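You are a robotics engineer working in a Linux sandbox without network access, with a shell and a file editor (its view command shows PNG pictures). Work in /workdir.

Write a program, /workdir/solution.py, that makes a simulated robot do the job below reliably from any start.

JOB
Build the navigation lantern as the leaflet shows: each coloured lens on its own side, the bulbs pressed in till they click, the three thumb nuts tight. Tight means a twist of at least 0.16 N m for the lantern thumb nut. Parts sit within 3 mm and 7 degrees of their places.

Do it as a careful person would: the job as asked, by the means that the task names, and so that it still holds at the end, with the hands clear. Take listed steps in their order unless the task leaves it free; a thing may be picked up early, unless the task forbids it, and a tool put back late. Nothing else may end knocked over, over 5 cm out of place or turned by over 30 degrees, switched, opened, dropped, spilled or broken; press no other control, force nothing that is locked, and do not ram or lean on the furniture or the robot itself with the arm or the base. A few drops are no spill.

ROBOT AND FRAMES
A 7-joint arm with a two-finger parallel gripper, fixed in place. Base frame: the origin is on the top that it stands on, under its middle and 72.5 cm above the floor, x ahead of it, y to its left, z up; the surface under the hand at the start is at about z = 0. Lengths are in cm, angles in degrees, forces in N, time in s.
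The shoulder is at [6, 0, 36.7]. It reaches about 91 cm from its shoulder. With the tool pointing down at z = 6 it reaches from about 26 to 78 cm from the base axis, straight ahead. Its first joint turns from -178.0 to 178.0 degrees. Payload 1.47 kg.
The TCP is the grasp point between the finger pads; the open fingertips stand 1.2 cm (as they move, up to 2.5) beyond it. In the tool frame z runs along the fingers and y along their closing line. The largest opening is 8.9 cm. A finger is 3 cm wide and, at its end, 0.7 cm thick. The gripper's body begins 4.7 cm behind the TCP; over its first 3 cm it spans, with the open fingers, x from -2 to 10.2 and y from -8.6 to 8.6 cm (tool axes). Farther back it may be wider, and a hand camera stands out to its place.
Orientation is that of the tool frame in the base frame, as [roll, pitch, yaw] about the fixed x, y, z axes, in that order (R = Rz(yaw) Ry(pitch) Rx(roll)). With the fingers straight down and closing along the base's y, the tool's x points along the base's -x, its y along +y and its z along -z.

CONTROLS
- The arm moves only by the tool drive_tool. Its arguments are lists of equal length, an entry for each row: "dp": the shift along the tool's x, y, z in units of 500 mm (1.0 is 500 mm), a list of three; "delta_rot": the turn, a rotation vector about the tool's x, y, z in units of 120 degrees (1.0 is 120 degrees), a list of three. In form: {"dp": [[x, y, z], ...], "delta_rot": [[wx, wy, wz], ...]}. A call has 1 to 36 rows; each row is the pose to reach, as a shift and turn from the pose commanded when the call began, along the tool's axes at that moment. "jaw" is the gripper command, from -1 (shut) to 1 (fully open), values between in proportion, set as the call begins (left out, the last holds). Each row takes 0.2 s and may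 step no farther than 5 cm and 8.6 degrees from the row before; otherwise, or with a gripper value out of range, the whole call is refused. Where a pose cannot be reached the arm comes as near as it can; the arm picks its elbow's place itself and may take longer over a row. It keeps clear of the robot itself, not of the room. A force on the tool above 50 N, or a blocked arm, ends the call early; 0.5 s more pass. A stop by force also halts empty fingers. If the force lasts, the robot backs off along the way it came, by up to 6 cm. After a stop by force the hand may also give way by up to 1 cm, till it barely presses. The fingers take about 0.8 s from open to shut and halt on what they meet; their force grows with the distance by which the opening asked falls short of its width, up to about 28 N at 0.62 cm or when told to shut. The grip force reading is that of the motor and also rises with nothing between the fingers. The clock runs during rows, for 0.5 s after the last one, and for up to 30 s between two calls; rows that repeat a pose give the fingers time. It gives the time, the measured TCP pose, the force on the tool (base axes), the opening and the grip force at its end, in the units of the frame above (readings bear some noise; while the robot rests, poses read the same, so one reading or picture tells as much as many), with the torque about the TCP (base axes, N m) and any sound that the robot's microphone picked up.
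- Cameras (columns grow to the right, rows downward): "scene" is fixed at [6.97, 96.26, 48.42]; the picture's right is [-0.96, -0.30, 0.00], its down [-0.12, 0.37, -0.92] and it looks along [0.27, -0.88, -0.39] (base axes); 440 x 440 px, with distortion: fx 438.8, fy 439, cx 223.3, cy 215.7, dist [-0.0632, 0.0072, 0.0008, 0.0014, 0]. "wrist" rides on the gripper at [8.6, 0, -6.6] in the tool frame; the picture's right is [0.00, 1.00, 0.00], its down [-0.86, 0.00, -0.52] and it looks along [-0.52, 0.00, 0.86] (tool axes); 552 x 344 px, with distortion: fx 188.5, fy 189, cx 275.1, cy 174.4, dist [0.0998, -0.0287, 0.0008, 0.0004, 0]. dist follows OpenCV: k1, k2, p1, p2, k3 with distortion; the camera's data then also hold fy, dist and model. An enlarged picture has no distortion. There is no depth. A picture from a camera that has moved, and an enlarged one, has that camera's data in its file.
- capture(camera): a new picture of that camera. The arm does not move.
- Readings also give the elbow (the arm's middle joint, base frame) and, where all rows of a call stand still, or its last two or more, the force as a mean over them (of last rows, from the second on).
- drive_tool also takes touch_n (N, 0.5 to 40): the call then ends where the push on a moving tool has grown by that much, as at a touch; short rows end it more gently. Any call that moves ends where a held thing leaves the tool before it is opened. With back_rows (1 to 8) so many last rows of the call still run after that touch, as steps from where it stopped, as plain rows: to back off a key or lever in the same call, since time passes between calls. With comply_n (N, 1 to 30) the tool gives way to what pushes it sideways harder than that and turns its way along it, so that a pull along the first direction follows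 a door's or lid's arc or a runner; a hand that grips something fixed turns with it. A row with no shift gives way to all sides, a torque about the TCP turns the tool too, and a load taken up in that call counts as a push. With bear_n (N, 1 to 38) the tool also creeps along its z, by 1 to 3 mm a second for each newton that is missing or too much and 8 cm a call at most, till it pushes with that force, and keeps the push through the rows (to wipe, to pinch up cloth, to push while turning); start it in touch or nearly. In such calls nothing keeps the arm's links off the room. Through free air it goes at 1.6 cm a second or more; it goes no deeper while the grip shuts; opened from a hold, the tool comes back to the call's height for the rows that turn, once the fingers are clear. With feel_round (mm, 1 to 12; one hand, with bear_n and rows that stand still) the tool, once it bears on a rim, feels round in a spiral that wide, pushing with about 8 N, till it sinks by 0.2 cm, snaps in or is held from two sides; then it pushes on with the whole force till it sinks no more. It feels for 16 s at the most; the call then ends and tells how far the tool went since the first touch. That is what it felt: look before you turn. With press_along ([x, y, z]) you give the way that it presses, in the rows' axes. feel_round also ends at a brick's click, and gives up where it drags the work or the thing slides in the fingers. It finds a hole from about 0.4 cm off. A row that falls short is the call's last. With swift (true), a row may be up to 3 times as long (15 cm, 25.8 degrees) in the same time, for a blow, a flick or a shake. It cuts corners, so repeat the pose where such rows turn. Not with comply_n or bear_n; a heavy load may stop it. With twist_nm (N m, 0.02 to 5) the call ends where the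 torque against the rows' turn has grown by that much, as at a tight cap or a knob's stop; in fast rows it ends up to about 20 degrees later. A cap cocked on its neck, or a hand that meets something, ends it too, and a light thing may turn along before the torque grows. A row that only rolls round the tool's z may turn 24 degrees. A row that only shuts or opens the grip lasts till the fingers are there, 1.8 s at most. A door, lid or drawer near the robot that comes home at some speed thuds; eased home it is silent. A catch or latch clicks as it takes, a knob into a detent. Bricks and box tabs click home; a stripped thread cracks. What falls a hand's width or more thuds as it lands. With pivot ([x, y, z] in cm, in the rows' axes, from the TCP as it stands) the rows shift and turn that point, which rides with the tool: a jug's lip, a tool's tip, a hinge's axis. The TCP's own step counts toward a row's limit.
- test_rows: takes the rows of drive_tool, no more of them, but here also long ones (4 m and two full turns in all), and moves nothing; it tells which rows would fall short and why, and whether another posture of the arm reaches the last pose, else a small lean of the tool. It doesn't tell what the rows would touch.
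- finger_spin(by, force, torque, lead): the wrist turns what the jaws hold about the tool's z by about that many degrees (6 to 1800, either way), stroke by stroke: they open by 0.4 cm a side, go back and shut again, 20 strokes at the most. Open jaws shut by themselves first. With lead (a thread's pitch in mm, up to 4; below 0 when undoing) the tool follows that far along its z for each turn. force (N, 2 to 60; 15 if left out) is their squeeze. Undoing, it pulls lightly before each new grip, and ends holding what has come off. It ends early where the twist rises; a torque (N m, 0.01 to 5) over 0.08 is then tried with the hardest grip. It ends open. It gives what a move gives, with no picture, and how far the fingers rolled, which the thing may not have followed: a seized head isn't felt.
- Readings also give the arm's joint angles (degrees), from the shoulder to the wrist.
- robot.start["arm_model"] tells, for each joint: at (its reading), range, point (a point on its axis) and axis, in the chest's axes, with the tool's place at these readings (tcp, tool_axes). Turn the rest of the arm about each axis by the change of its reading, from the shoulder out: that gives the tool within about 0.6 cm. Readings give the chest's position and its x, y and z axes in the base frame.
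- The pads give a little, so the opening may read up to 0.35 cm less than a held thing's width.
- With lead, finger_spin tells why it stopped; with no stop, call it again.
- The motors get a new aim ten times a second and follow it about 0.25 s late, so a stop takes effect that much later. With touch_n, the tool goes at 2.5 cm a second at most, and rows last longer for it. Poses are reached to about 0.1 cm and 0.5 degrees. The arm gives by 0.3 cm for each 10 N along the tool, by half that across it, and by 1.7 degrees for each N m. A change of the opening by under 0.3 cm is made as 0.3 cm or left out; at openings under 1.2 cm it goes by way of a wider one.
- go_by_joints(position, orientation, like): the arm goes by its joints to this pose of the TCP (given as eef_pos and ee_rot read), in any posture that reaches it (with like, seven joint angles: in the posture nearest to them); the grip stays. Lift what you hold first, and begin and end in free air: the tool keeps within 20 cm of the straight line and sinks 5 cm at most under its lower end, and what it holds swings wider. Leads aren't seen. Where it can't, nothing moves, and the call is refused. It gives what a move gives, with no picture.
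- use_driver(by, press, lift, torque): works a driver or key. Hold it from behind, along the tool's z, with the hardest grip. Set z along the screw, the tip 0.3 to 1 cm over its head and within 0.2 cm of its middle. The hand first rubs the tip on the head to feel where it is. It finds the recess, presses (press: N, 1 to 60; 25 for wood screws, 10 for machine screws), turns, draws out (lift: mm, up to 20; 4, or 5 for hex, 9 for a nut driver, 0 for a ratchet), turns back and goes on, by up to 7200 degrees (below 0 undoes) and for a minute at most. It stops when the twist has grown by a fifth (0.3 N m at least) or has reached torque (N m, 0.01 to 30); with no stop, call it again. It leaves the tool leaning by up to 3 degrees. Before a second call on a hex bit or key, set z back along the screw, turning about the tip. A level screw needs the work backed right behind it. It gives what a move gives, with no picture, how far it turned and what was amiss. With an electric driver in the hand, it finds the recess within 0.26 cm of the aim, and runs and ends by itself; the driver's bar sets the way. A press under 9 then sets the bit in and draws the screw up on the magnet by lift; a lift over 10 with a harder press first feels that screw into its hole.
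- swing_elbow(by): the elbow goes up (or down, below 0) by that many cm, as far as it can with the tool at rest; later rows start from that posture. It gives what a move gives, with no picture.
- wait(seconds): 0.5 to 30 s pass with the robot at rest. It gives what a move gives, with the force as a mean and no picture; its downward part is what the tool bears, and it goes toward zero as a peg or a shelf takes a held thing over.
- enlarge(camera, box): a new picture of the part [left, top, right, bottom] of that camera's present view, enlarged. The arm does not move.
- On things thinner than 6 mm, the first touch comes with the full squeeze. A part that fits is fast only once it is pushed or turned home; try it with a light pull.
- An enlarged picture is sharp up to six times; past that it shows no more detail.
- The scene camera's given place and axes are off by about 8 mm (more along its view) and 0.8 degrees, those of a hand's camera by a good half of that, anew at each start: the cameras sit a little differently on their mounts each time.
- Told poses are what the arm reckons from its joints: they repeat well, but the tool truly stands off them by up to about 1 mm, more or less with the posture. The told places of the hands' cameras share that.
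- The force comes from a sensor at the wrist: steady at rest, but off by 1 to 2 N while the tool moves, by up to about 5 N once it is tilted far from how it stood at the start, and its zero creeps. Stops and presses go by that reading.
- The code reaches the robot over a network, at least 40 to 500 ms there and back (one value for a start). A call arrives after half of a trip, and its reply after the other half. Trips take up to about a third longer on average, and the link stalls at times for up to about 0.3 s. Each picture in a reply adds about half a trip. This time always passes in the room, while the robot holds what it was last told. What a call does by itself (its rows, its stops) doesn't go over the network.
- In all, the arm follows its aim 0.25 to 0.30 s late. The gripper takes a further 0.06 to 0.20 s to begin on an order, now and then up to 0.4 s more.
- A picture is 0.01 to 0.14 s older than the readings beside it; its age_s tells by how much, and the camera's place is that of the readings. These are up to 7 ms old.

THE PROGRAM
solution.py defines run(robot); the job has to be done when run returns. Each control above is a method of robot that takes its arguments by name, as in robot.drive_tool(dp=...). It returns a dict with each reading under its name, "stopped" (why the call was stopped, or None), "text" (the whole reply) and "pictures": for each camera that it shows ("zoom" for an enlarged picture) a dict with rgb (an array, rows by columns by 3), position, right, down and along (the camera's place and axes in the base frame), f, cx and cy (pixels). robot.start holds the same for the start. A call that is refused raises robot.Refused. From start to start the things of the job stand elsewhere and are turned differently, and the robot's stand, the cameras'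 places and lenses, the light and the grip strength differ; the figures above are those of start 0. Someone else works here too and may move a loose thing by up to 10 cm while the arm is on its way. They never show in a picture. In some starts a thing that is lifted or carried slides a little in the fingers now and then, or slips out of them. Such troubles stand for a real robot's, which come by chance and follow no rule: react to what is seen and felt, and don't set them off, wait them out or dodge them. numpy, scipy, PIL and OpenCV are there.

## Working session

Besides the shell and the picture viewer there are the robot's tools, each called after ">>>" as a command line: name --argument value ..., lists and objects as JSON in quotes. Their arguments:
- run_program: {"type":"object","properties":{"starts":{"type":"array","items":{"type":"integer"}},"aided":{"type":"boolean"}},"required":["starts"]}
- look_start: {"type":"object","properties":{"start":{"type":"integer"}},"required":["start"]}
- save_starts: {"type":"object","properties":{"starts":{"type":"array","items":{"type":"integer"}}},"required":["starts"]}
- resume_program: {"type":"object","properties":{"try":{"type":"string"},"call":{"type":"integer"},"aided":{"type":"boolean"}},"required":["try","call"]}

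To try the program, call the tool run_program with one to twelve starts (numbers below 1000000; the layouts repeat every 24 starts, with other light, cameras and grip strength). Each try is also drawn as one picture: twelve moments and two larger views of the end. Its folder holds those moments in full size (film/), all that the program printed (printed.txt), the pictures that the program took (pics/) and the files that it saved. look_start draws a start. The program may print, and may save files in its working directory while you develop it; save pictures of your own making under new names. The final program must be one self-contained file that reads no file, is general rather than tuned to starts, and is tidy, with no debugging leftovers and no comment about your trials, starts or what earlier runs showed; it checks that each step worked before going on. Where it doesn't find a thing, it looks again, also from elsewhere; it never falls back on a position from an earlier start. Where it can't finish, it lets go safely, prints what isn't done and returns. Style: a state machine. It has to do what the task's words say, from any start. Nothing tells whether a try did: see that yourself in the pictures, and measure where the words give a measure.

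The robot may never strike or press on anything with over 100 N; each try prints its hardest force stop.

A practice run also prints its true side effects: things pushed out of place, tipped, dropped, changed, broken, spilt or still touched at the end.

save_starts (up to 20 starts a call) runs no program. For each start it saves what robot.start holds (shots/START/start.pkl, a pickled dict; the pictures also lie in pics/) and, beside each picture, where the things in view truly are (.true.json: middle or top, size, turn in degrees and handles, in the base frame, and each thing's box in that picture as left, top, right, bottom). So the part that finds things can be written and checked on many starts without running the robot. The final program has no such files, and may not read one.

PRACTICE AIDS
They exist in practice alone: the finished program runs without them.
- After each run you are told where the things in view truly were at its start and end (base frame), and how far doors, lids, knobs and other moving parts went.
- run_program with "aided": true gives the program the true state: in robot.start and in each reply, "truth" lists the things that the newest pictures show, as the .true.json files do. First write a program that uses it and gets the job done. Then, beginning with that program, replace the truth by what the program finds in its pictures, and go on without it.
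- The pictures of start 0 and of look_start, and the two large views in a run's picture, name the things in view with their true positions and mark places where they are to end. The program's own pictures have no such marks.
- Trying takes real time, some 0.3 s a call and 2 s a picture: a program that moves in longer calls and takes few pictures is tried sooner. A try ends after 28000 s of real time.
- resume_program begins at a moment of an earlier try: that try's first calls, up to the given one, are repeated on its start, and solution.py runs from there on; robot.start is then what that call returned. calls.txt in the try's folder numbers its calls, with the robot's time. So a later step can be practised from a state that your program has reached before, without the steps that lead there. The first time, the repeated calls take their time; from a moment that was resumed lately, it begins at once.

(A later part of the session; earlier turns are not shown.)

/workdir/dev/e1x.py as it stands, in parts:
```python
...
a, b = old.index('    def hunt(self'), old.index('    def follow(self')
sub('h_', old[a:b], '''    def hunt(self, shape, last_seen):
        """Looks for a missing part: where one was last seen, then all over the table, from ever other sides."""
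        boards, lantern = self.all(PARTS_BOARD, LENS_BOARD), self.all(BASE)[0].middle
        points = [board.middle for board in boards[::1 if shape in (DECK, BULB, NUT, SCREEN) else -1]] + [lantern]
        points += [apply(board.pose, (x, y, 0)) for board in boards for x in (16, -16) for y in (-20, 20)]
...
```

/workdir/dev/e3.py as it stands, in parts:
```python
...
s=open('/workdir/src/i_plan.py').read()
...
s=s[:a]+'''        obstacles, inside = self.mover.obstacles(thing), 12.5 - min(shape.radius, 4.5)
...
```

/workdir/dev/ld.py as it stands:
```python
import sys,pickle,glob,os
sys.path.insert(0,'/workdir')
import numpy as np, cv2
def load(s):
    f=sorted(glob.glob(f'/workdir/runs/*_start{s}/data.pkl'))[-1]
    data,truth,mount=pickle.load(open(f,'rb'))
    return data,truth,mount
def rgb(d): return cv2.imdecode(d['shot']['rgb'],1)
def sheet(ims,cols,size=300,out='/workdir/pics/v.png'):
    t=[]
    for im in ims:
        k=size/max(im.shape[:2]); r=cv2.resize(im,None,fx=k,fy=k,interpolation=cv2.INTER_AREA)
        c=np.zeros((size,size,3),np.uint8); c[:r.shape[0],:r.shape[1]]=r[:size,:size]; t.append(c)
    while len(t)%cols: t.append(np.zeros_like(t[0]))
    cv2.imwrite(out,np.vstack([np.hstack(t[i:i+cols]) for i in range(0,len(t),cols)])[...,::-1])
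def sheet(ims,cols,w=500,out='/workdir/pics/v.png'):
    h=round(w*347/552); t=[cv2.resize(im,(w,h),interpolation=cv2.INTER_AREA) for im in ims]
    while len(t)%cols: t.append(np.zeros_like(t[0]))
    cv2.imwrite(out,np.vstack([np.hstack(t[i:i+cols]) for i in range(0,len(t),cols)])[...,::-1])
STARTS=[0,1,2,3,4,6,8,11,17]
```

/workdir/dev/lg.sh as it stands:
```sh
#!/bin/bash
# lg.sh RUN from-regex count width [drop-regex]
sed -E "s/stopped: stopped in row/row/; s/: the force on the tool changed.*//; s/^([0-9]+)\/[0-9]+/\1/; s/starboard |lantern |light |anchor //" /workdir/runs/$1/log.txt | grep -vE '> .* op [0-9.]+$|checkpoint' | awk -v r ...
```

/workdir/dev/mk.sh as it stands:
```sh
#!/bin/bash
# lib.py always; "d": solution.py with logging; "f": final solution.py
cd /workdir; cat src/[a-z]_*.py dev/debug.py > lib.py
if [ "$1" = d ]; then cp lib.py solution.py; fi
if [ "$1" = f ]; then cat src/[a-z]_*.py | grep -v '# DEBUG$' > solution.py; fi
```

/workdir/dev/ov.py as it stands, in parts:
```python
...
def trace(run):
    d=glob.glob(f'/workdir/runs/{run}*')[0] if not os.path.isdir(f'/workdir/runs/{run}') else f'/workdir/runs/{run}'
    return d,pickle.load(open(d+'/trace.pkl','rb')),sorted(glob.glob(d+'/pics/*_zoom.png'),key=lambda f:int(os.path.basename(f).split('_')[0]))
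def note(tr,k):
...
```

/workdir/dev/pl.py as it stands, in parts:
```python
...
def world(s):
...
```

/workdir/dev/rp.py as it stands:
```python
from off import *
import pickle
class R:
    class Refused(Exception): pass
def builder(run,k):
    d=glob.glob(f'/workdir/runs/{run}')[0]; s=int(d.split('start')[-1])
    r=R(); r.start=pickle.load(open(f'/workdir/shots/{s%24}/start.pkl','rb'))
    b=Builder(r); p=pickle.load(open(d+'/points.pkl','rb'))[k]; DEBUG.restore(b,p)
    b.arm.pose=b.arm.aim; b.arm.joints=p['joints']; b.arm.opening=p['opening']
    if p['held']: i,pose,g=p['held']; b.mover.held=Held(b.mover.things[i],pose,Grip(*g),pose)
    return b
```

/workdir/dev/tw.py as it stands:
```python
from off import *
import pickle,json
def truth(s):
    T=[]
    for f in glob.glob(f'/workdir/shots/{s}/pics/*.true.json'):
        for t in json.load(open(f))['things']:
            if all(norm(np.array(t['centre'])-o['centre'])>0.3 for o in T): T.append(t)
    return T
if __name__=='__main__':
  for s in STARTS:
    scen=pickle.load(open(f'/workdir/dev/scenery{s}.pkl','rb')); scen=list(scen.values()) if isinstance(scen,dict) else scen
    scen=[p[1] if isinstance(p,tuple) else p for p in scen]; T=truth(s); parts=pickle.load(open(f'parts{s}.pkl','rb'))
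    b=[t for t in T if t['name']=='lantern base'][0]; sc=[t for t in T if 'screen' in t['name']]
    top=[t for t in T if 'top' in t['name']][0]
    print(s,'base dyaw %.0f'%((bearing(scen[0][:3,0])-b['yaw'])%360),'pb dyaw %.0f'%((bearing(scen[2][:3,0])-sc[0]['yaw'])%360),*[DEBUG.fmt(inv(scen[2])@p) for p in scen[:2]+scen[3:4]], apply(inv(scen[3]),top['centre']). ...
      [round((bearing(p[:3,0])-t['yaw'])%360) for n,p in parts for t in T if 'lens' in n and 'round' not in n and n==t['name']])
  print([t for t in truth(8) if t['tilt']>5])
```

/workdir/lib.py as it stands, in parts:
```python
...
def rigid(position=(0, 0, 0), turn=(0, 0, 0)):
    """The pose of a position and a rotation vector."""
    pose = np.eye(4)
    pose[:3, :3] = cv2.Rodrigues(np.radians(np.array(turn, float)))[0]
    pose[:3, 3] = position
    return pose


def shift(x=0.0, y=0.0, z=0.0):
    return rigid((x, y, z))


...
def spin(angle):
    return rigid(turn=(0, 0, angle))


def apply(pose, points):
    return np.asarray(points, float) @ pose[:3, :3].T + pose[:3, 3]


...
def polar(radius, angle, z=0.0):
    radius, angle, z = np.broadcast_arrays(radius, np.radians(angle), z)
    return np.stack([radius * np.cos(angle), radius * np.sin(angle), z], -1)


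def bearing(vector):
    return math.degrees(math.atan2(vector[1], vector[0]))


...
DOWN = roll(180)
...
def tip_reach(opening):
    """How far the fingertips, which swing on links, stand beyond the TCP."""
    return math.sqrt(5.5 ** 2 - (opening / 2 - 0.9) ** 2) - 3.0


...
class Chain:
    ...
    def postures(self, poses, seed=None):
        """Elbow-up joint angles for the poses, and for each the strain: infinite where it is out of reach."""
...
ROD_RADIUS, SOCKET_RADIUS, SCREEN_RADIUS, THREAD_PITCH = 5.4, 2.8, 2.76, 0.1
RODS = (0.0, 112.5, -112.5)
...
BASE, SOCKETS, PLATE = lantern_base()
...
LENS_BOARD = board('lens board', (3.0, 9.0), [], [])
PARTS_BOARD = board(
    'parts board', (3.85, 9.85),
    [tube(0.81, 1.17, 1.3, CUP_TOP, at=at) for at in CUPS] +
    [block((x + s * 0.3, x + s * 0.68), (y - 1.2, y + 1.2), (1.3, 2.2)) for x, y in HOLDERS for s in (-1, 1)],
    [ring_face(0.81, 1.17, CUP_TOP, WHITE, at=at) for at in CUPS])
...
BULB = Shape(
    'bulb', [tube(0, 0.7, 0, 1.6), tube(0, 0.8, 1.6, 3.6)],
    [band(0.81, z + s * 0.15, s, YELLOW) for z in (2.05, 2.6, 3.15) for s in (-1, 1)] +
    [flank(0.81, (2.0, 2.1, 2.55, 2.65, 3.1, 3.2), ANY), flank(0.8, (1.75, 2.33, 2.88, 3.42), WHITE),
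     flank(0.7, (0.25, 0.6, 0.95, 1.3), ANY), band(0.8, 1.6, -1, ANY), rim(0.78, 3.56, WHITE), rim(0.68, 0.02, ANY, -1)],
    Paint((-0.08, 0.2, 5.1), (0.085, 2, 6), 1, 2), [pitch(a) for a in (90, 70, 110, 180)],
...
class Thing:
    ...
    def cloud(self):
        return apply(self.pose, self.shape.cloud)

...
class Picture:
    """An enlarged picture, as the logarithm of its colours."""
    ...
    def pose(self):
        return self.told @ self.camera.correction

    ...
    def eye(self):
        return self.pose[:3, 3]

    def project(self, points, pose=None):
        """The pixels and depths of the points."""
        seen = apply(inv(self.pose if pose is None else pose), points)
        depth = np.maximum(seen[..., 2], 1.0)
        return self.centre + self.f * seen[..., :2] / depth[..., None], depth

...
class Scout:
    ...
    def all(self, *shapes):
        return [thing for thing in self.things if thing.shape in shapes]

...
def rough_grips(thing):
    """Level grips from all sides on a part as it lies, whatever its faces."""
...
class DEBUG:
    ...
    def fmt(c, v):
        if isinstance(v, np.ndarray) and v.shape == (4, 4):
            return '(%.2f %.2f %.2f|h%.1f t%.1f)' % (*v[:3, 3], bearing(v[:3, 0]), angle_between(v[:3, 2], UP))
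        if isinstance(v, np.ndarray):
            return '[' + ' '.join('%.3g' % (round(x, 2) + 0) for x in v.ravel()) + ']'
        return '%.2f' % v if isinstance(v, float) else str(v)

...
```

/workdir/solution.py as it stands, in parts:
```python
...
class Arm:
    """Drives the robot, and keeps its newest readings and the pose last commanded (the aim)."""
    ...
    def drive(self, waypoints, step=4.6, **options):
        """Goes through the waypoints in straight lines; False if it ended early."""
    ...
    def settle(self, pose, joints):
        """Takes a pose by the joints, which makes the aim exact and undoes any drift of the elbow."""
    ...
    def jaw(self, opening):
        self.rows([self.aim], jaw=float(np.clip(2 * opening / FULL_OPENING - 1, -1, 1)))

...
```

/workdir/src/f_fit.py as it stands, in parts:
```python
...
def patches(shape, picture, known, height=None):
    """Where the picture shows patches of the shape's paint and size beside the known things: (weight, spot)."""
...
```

View /workdir/pics/v.png

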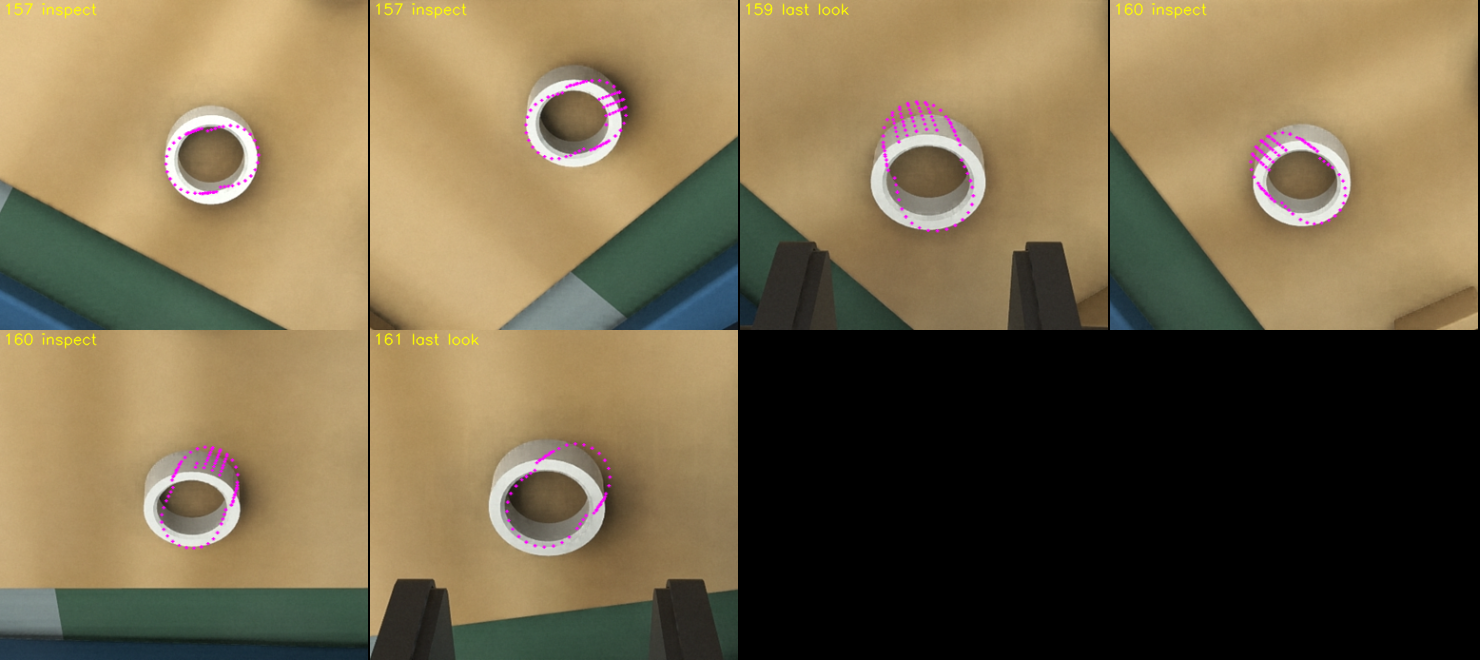

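```bash
cd /workdir/dev; cat off.py | head -40; cat > t14.py <<'E'
from rp import *
import json
d='/workdir/runs/027_start11'
files=sorted(glob.glob(d+'/pics/*_zoom.png'),key=lambda f:int(os.path.basename(f).split('_')[0]))
P=pickle.load(open(d+'/points.pkl','rb')); b=builder('027_start11',len(P)-1)
for t in b.mover.things: 
    if t not in b.seated: print(t.shape.name,DEBUG.fmt(t.pose))
pt=np.array([56,-65.4,0.8]); ims=[]
for f in files:
    j=json.load(open(f[:-4]+'.json'))
    if j['f']>900 or j['f']<300: continue
    j['rgb']=cv2.imread(f)[...,::-1].copy(); p=Picture(j,b.mover.camera,np.eye(4),8.9)
    px,dep=p.project(pt)
    if dep>5 and (px>5).all() and (px<p.size-5).all():
        known=[t for t in b.mover.things if t.shape not in (PARTS_BOARD,LENS_BOARD,BULB)]
        p.tool=p.told@inv(b.mover.camera.mount)
        pa=patches(BULB,p,known); pb=patches(BULB,p,[])
        print(os.path.basename(f),round(j['f']),p.eye.round(),[(round(float(w),2),s.round(1).tolist()) for w,s in pa if norm(s-pt)<4],len(pa),[(round(float(w),2)) for w,s in pb if norm(s-pt)<4],len(pb))
        im=j['rgb'].copy(); cv2.circle(im,tuple(px.astype(int)),22,(255,0,255),1); ims.append(cv2.resize(im,(400,400)))
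cv2.imwrite('/workdir/pics/v.png',np.hstack([ims[0]]+ims[-3:])[...,::-1])
E
OMP_NUM_THREADS=1 python t14.py
```

```text
import sys; sys.path.insert(0,'/workdir/dev')
from ld import *
from lib import *
import time
np.set_printoptions(suppress=True,linewidth=200,precision=3)
class Cam: pass
def pictures(s):
    data,truth,mount=load(s)
    cam=Cam(); cam.correction=np.eye(4)
    M=np.mean([inv(d['tool'])@told_pose(d['shot']) for d in data],0); cam.mount=rigid(M[:3,3],turn_of(M))
    out=[]
    for d in data:
        shot=dict(d['shot'],rgb=rgb(d)); p=Picture(shot,cam,told_pose(shot)@inv(cam.mount),d['opening']); p.rgb=shot['rgb']; p.tag=d['tag']; out.append(p)
    f=f'/workdir/dev/cal{s}.pkl'
    if os.path.exists(f): cam.correction,cam.base=pickle.load(open(f,'rb'))
    return cam,out,truth
def draw(pic,items,k=1,crop=None):
    im=cv2.resize(pic.rgb,None,fx=k,fy=k,interpolation=cv2.INTER_CUBIC) if k!=1 else pic.rgb.copy()
    for shape,pose in items:
        for p in outline(shape.edges,pose,pic).pixels:
            x,y=np.round((p+0.5)*k-0.5).astype(int); im[max(y,0):y+1+(k>1),max(x,0):x+1+(k>1)]=(255,0,255)
    return im
def tri(*obs):
    A=np.zeros((3,3));b=np.zeros(3)
    for p,px in obs:
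        d=unit(p.pose[:3,:3]@np.r_[(np.array(px)-p.centre)/p.f,1]); M=np.eye(3)-np.outer(d,d); A+=M; b+=M@p.eye
    return np.linalg.solve(A,b)
def ortho(p,frame,xs,ys,k):
    X,Y=np.meshgrid(np.arange(*xs,1/k),np.arange(*ys,1/k)); px=p.project(apply(frame,np.stack([X,Y,0*X],-1)))[0].astype(np.float32)
    return cv2.remap(p.rgb,px,None,cv2.INTER_CUBIC)
NAMES={'lantern base':BASE,'lantern bulb':BULB,'light screen':SCREEN,'red port lens':RED_LENS,'green starboard lens':GREEN_LENS,'white stern lens':WHITE_LENS,'middle deck':DECK,'round anchor lens':ROUND_LENS,'lantern top':TOP,'lantern thumb nut':NUT}
DEBUG.quiet=True
leaflet (50.02 -34.70 0.07|h-0.6 t0.0)
lantern base (29.29 -35.31 0.01|h177.6 t0.0)
parts board (32.39 -57.76 -0.01|h1.6 t0.0)
lens board (31.69 -8.84 -0.01|h-0.5 t0.0)
brush (59.60 -71.31 -0.01|h83.5 t0.0)
lantern top (36.50 3.06 1.38|h-121.3 t13.4)
round anchor lens (43.98 -22.51 0.70|h-72.5 t12.8)
thumb nut (36.99 -65.07 0.78|h-1.2 t0.0)
thumb nut (41.14 -72.71 0.16|h-90.7 t22.3)
thumb nut (32.71 -64.71 0.59|h141.3 t7.3)
bulb (64.05 -79.45 1.85|h146.2 t109.6)
236_zoom.png 454 [ 28. -29.  27.] [(0.41, [55.1, -64.0, 2.0])] 1 [0.51] 8
364_zoom.png 309 [ 19. -35.  27.] [] 0 [] 1
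368_zoom.png 309 [ 19. -35.  15.] [] 0 [] 0
373_zoom.png 309 [ 19. -35.  15.] [] 0 [] 0
376_zoom.png 309 [ 19. -35.  15.] [] 1 [] 1
381_zoom.png 309 [ 19. -35.  15.] [] 0 [] 0
384_zoom.png 309 [ 19. -35.  15.] [] 0 [] 0
389_zoom.png 309 [ 19. -35.  15.] [] 0 [] 0
392_zoom.png 309 [ 19. -35.  15.] [] 1 [] 1
398_zoom.png 309 [ 19. -35.  15.] [] 0 [] 0
401_zoom.png 309 [ 19. -35.  15.] [] 0 [] 0
406_zoom.png 309 [ 19. -35.  15.] [] 0 [] 0
409_zoom.png 309 [ 19. -35.  15.] [] 0 [] 0
425_zoom.png 430 [ 27. -56.  24.] [(0.31, [55.0, -64.5, 2.0])] 1 [0.42] 1
546_zoom.png 309 [  8. -59.  29.] [] 4 [] 8
547_zoom.png 315 [  8. -59.  29.] [] 2 [] 1
548_zoom.png 526 [  8. -59.  29.] [] 3 [] 9
549_zoom.png 538 [  8. -59.  29.] [] 1 [] 5
```

View /workdir/pics/v.png

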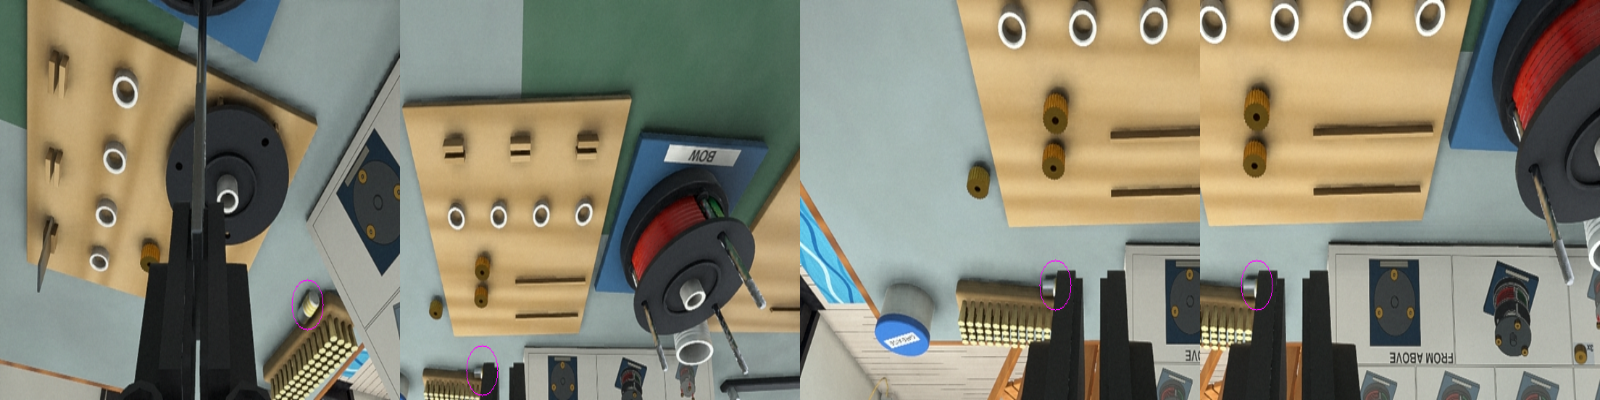

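```bash
cd /workdir/dev; cat > t15.py <<'E'
from pl import *
for s in range(24):
    mv,sc,pl=world(s); base=sc.all(BASE)[0]; ch=mv.chain
    if s==0: print(np.array(pickle.load(open(f'/workdir/shots/{s}/start.pkl','rb'))['arm_model']['range']).T, ch.points.round(1))
    out=[]
    for a in RODS:
        p=apply(base.pose,polar(ROD_RADIUS,a,13.4+0.4+tip_reach(2.35))); j,st=ch.postures(rigid(p)@spin(bearing(p))@DOWN)
        out.append((round(norm((p-ch.shoulder)[:2]),1),round(j[0,3],1)))
    print(s,ch.shoulder.round(1),base.pose[:2,3],[tuple(map(float,o)) for o in sorted(out)[::2]])
E
OMP_NUM_THREADS=1 python t15.py; grep -h 'screwed' ../runs/027_start7/log.txt | head -12; grep -h -m3 -B1 'screwed' ../runs/027_start7/log.txt | cut -c1-300
```

```text
[[-175. -116. -175.   -3. -175.  -95. -175.]
 [ 175.  118.  175.  181.  175.  178.  175.]] [[  6.    0.   36.7]
 [  6.    0.   36.7]
 [  7.3 -15.8  61.3]
 [ 12.  -13.8  62.3]
 [ 40.1   6.3  56. ]
 [ 40.1   6.3  56. ]
 [ 45.7  11.5  46.3]]
0 [ 6.   0.  36.7] [32.4  7. ] [(24.3, 173.6), (32.5, 157.9)]
1 [ 6.  -0.  36.7] [ 38.9 -24.3] [(36.0, 151.1), (45.0, 132.6)]
2 [ 6.   0.  36.7] [30.6  7. ] [(20.4, 180.9), (29.1, 164.5)]
3 [ 6.   0.  36.7] [31.2  5.3] [(22.3, 177.3), (31.2, 160.6)]
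4 [ 6.  -0.  36.7] [35.5  5.6] [(27.4, 167.8), (35.3, 152.5)]
5 [ 6.  -0.  36.7] [ 30.6 -29.2] [(34.7, 153.7), (43.3, 136.3)]
6 [ 6.  -0.  36.7] [ 36.3 -31.3] [(40.1, 142.9), (48.7, 124.4)]
7 [ 6.  -0.  36.7] [ 31.6 -24.4] [(32.6, 157.8), (40.7, 141.8)]
8 [ 6.   0.  36.7] [46.   4.3] [(37.1, 149.0), (45.4, 131.6)]
9 [ 6.   0.  36.7] [38.8 14.7] [(32.9, 157.3), (41.3, 140.4)]
10 [ 6.   0.  36.7] [ 28.7 -32.8] [(37.1, 149.0), (45.2, 132.2)]
11 [ 6.   0.  36.7] [ 29.2 -35.3] [(39.4, 144.3), (47.5, 126.9)]
12 [ 6.   0.  36.7] [ 29.5 -24.5] [(30.5, 161.9), (39.0, 145.0)]
13 [ 6.  -0.  36.7] [ 29.5 -14.5] [(23.2, 175.6), (32.2, 158.7)]
14 [ 6.   0.  36.7] [ 29.5 -24.5] [(30.4, 162.0), (39.0, 145.1)]
15 [ 6.   0.  36.7] [34.8 -4.9] [(26.9, 168.6), (34.6, 153.9)]
16 [ 6.   0.  36.7] [ 29.5 -14.5] [(23.2, 175.6), (32.1, 158.7)]
17 [ 6.  -0.  36.7] [29.5 45.5] [(47.9, 126.1), (56.6, 104.7)]
18 [ 6.   0.  36.7] [ 30.5 -32.9] [(38.2, 146.7), (46.3, 129.6)]
19 [ 6.   0.  36.7] [ 36.5 -28.7] [(38.0, 147.3), (46.8, 128.7)]
20 [ 6.   0.  36.7] [ 25.4 -28.3] [(31.2, 160.4), (39.5, 144.1)]
21 [ 6.   0.  36.7] [ 31.5 -14.9] [(25.2, 171.9), (34.1, 154.8)]
22 [ 6.  -0.  36.7] [ 29.3 -29.2] [(34.1, 154.9), (42.5, 137.8)]
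23 [ 6.   0.  36.7] [ 29.7 -35.2] [(39.3, 144.5), (47.7, 126.7)]
1186/2221 screwed 1000.00 False [36.2 -27.2 16.5]
1245/2418 screwed 852.00 False [36.2 -27.2 16.2]
1327/2629 screwed 1000.00 False [32.4 -19.1 16.6]
1387/2829 screwed 950.00 False [32.4 -19.1 16.3]
1414/2912 screwed 314.00 False [32.4 -19 16.2]
1499/3093 screwed 1000.00 False [26.3 -25.7 16.6]
1558/3258 screwed 889.00 False [26.3 -25.7 16.4]
1607/3356 screwed 142.00 True [32.4 -19 16.3]
1626/3400 screwed 0.00 True [26.4 -25.7 16.5]
1648/3452 screwed 36.00 True [36.2 -27.1 16.2]
1667/3496 screwed 1.00 True [32.4 -19.1 16.3]
1686/3539 screwed 1.00 True [26.4 -25.7 16.4]
1186/2221    > [36.2 -27.2 16.5] F [0.3 0.3 0.2] op 3.57 fingers rolled: 1000.0 strokes: 7
1186/2221 screwed 1000.00 False [36.2 -27.2 16.5]
1245/2418    > [36.2 -27.2 16.2] F [0.9 0.3 0.2] op 3.57 fingers rolled: 852.0 strokes: 6
1245/2418 screwed 852.00 False [36.2 -27.2 16.2]
--
1327/2629    > [32.4 -19.1 16.6] F [0.3 0.8 0.3] op 3.57 fingers rolled: 1000.0 strokes: 7
1327/2629 screwed 1000.00 False [32.4 -19.1 16.6]
```

```bash
cd /workdir; dev/lg.sh 027_start14 '^5[3-9][0-9] ' 24 170; cd dev; cat > t16.py <<'E'
from rp import *
P=pickle.load(open(f'/workdir/runs/027_start14/points.pkl','rb'))
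b=builder('027_start14',len(P)-1); pl=b.planner
for t in b.mover.things: 
    if t not in b.seated: print(t.shape.name,DEBUG.fmt(t.pose))
t=b.thing; print(t.pose.round(2),t.cloud.min(0),t.cloud.max(0))
for g in rough_grips(t): print((t.pose[:3,:3]@g.closing).round(2),round(g.width,1))
ch=b.arm.chain
for r in (24,22,20.4,19,17):
    pose=shift(6+r,0,16.4)@DOWN; j=ch.postures(pose)[0][0]; out=[]
    for j3 in (0,15,30,45,60,75):
        j[2]=j3; j=ch.postures(pose,j)[0][0]; out.append(j.round().astype(int).tolist()[:6])
    print(r,out[0],*out[2:])
E
OMP_NUM_THREADS=1 python t16.py; n=$(grep inspect ../runs/027_start14/log.txt | tail -1 | sed -E 's/.*#([0-9]+).*/\1/'); OMP_NUM_THREADS=1 python ov.py 027_start14 $n
```

```text
540 #91 last look green lens (15.20 5.52 0.97|h2.5 t0.0) 0.73 [0.02 0.01 -0.01]
545 closed 0.72 0.64 lean 30.01
546 == CARRY 6
546 #92 in hand green lens (15.14 5.59 5.62|h0.8 t1.1) 0.59 0.64 0 [-0.07 0.01 -0.01] [1.84 -0.16 0.77]
550    > [20.9 5.57 13.9] F [0.1 0 -0.3] op 0.00 row 4: the held thing left the tool; the stopped in row 4: the held thing left the tool; the commande
550 SETBACK the arm was stopped on its way
550 == RECOVER 6
552 == CHOOSE 6
555 #93 examine green lens (16.07 5.11 -3.25|h-109.6 t92.1) 0.68
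562 #94 inspect green lens (11.37 4.00 -3.47|h43.9 t90.2) 0.83 [0.52 0.83]
568 #95 inspect green lens (15.87 4.74 -3.46|h-35.1 t89.7) 0.78 [0.78 0.78]
568 SETBACK no way to grasp the green lens
568 == RECOVER 6
577 == CHOOSE 6
581 #96 inspect green lens (15.76 4.69 -3.52|h28.4 t89.5) 0.85 [0.85 0.85]
581 SETBACK no way to grasp the green lens
581 == RECOVER 6
589 == CHOOSE 6
593 #97 inspect green lens (11.36 3.96 -3.49|h1.6 t90.4) 0.81 [0.81 0.81]
593 SETBACK no way to grasp the green lens
593 == RECOVER 6
601 == CHOOSE 6
605 #98 inspect green lens (15.79 4.70 -3.52|h19.9 t89.6) 0.80 [0.57 0.8]
605 SETBACK no way to grasp the green lens
leaflet (49.45 -25.25 0.14|h2.2 t0.0)
lantern base (29.53 -24.52 0.05|h179.9 t0.0)
parts board (31.59 -49.02 0.00|h-0.0 t0.0)
lens board (31.05 -0.27 0.06|h2.5 t0.0)
brush (58.95 -65.99 -0.15|h83.1 t0.0)
lantern top (38.01 6.86 1.53|h-27.5 t1.1)
red port lens (15.62 -7.96 0.83|h2.4 t0.0)
round anchor lens (37.74 -9.88 0.99|h-1.1 t0.0)
white stern lens (21.00 9.32 0.93|h-11.4 t0.0)
middle deck (38.37 -43.23 1.57|h179.9 t0.0)
bulb (30.74 -67.56 0.73|h-29.0 t89.4)
thumb nut (41.25 -61.15 0.86|h0.0 t0.0)
thumb nut (36.75 -57.05 0.82|h-2.7 t0.0)
thumb nut (46.23 -58.19 0.22|h1.7 t20.0)
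green starboard lens (15.80 4.69 -3.51|h69.0 t89.6)
[[ 0.   -0.17 -0.99 15.8 ]
 [ 0.01  0.99 -0.17  4.69]
 [ 1.   -0.01  0.01 -3.51]
 [ 0.    0.    0.    1.  ]] [10.698 -0.07  -0.028] [16.505  8.788  2.117]
[1. 0. 0.] 5.8
[0.98 0.17 0.  ] 4.6
[0.94 0.34 0.  ] 5.9
[0.87 0.5  0.  ] 7.1
[-0.98  0.17 -0.  ] 7.0
24 [0, -29, 0, 174, 0, 34] [-23, -31, 30, 173, 25, 37] [-35, -36, 45, 172, 38, 42] [-47, -45, 60, 170, 53, 50] [-62, -74, 75, 167, 72, 78]
22 [0, -35, 0, 178, 0, 37] [-21, -38, 30, 177, 28, 41] [-32, -43, 45, 175, 42, 46] [-44, -53, 60, 174, 56, 57] [-59, -84, 75, 171, 74, 86]
20.4 [0, -41, 0, 181, 0, 40] [-19, -44, 30, 180, 30, 44] [-30, -49, 45, 178, 44, 50] [-42, -60, 60, 176, 58, 62] [-56, -91, 75, 174, 75, 92]
19 [0, -47, 0, 183, 0, 44] [-17, -50, 30, 182, 31, 48] [-28, -55, 45, 181, 45, 55] [-39, -67, 60, 179, 60, 67] [-53, -96, 75, 176, 75, 97]
17 [0, -58, 0, 187, 0, 51] [-14, -61, 30, 186, 32, 56] [-24, -66, 45, 184, 47, 63] [-34, -77, 60, 183, 61, 76] [-46, -103, 75, 180, 75, 103]
```

View /workdir/pics/v.png

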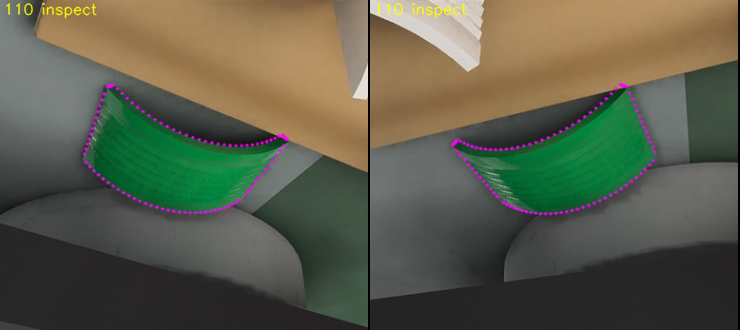

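```bash
cd /workdir; cp solution.py /workdir/dev/solution_027.py; dev/mk.sh d; cat >> solution.py <<'E'


def run(robot):
    arm = Arm(robot); ch = arm.chain
    def say(*a): print(*a, arm.pose[:3,3].round(2), arm.joints.round(), 'out of reach' in arm.text and arm.text[arm.text.find('out of reach')-30:][:200])
    for r, j3 in ((20.4, 0), (20.4, 55), (19, 0), (19, 65), (18, 70)):
        top = shift(6+r+4, 3, 30) @ DOWN
        arm.settle(top, ch.postures(top)[0][0])
        pose = shift(6, 0, 0) @ spin(10) @ shift(r, 0, 16.4) @ DOWN
        up = shift(z=4.5) @ pose
        if j3:
            j = ch.postures(up)[0][0]
            for k in np.linspace(0, j3, 5):
                j[2] = k; j = ch.postures(up, j)[0][0]
            say(r, j3, 'settle', arm.settle(up, j))
        else:
            say(r, j3, 'drive', arm.drive([up]))
        say(' down', arm.drive([pose], step=1))
        arm.jaw(2)
        say(' roll', arm.drive([pose @ spin(75)]))
        say(' roll', arm.drive([pose @ spin(-75)]))
        arm.drive([pose]); arm.drive([shift(4, 0, 10) @ arm.aim])
E
```

```text
(no output)
```

>>> run_program --starts '[6]'

```text
start 6: the program ran to its end; ended at 92 s after 40 calls; force stops 0; side effects: none; picture: runs/028_start6/film.png
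truly, at the start (base frame, cm): lantern base middle [36.3, -31.3, 7.5], turned 177.0 degrees; red port lens middle [52.6, -20.1, 3.2], turned -176.0 degrees; light screen middle [19.5, -20.5, 3.1], turned 180.0 degrees; white stern lens middle [52.2, -32.2, 3.2], turned 162.0 degrees; light screen middle [11.5, -20.5, 3.1], turned 180.0 degrees; green starboard lens middle [66.1, -19.0, 3.2], turned -176.0 degrees; light screen middle [3.5, -20.5, 3.1], turned 180.0 degrees; middle deck middle [16.8, -38.3, 2.6], turned 180.0 degrees; round anchor lens middle [55.9, -43.7, 3.2], turned -102.0 degrees; lantern top middle [73.6, -30.3, 2.5], turned 96.0 degrees; lantern bulb middle [22.6, -23.5, 1.7], turned -168.0 degrees; lantern bulb middle [-1.9, -42.8, 1.7], turned -57.0 degrees; lantern bulb middle [8.5, -26.5, 2.7], turned 180.0 degrees; lantern bulb middle [-6.1, -25.8, 0.8], turned 0.0 degrees; lantern thumb nut middle [5.5, -36.3, 1.7], turned -58.0 degrees; lantern thumb nut middle [6.3, -46.3, 1.1], turned -10.0 degrees
truly, at the end (base frame, cm): lantern base middle [36.3, -31.3, 7.5], turned 177.0 degrees; red port lens middle [52.6, -20.1, 3.2], turned -176.0 degrees; light screen middle [19.5, -20.5, 3.1], turned 180.0 degrees; white stern lens middle [52.2, -32.2, 3.2], turned 162.0 degrees; light screen middle [11.5, -20.5, 3.1], turned 180.0 degrees; green starboard lens middle [66.1, -19.0, 3.2], turned -176.0 degrees; light screen middle [3.5, -20.5, 3.1], turned 180.0 degrees; middle deck middle [16.8, -38.3, 2.6], turned 180.0 degrees; round anchor lens middle [55.9, -43.7, 3.2], turned -102.0 degrees; lantern top middle [73.6, -30.3, 2.5], turned 96.0 degrees; lantern bulb middle [22.6, -23.5, 1.7], turned -168.0 degrees; lantern bulb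 middle [-1.9, -42.8, 1.7], turned -57.0 degrees; lantern bulb middle [8.5, -26.5, 2.7], turned 180.0 degrees; lantern bulb middle [-6.1, -25.8, 0.8], turned 0.0 degrees; lantern thumb nut middle [5.5, -36.3, 1.7], turned -58.0 degrees; lantern thumb nut middle [6.3, -46.3, 1.1], turned -10.0 degrees
20.4 0 drive True [26.07  3.55 20.83] [ 10. -52.  -0. 177.  -0.  54.   0.] False
 down True [26.08  3.56 16.37] [ 10. -41.  -0. 181.  -0.  40.   0.] False
 roll True [26.11  3.54 16.41] [ -0. -42.  17. 180.  17.  41.  65.] False
 roll True [26.09  3.54 16.36] [ 20. -41. -17. 180. -17.  41. -65.] False
20.4 55 settle False [30.34  2.99 30.  ] [  6. -47.   1. 159.   1.  67.   6.] False
 down True [26.11  3.59 16.39] [ 10. -40.   1. 180.   1.  40.  -0.] False
 roll True [26.09  3.54 16.38] [ -1. -41.  18. 180.  18.  41.  64.] False
 roll True [26.07  3.58 16.37] [ 20. -42. -16. 181. -16.  41. -65.] False
19 0 drive True [24.71  3.3  20.88] [ 10. -57.  -0. 179.  -0.  58.   0.] False
 down True [24.7   3.33 16.39] [ 36. -54. -42. 181. -43.  53.  26.] False
 roll True [24.71  3.31 16.39] [ 35. -54. -42. 181. -42.  52. 101.] False
 roll True [24.74  3.31 16.38] [ 52. -71. -64. 178. -63.  72. -35.] False
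19 65 settle False [28.96  3.01 29.98] [  7. -50.   0. 161.   0.  70.   8.] False
 down True [24.65  3.3  16.37] [ 36. -54. -43. 181. -43.  53.  27.] False
 roll True [24.72  3.27 16.39] [ 35. -54. -42. 181. -42.  53. 101.] False
 roll True [24.73  3.29 16.38] [ 52. -72. -64. 178. -64.  72. -34.] False
18 70 settle False [28.01  3.01 29.98] [  8. -53.   0. 162.   0.  71.   7.] False
 down True [23.73  3.17 16.36] [ 44. -68. -57. 181. -57.  68.  36.] False
 roll True [23.73  3.16 16.36] [ 45. -68. -57. 181. -58.  68. 111.] False
 roll True [23.78  3.17 16.34] [ 56. -88. -71. 179. -70.  88. -30.] False
```

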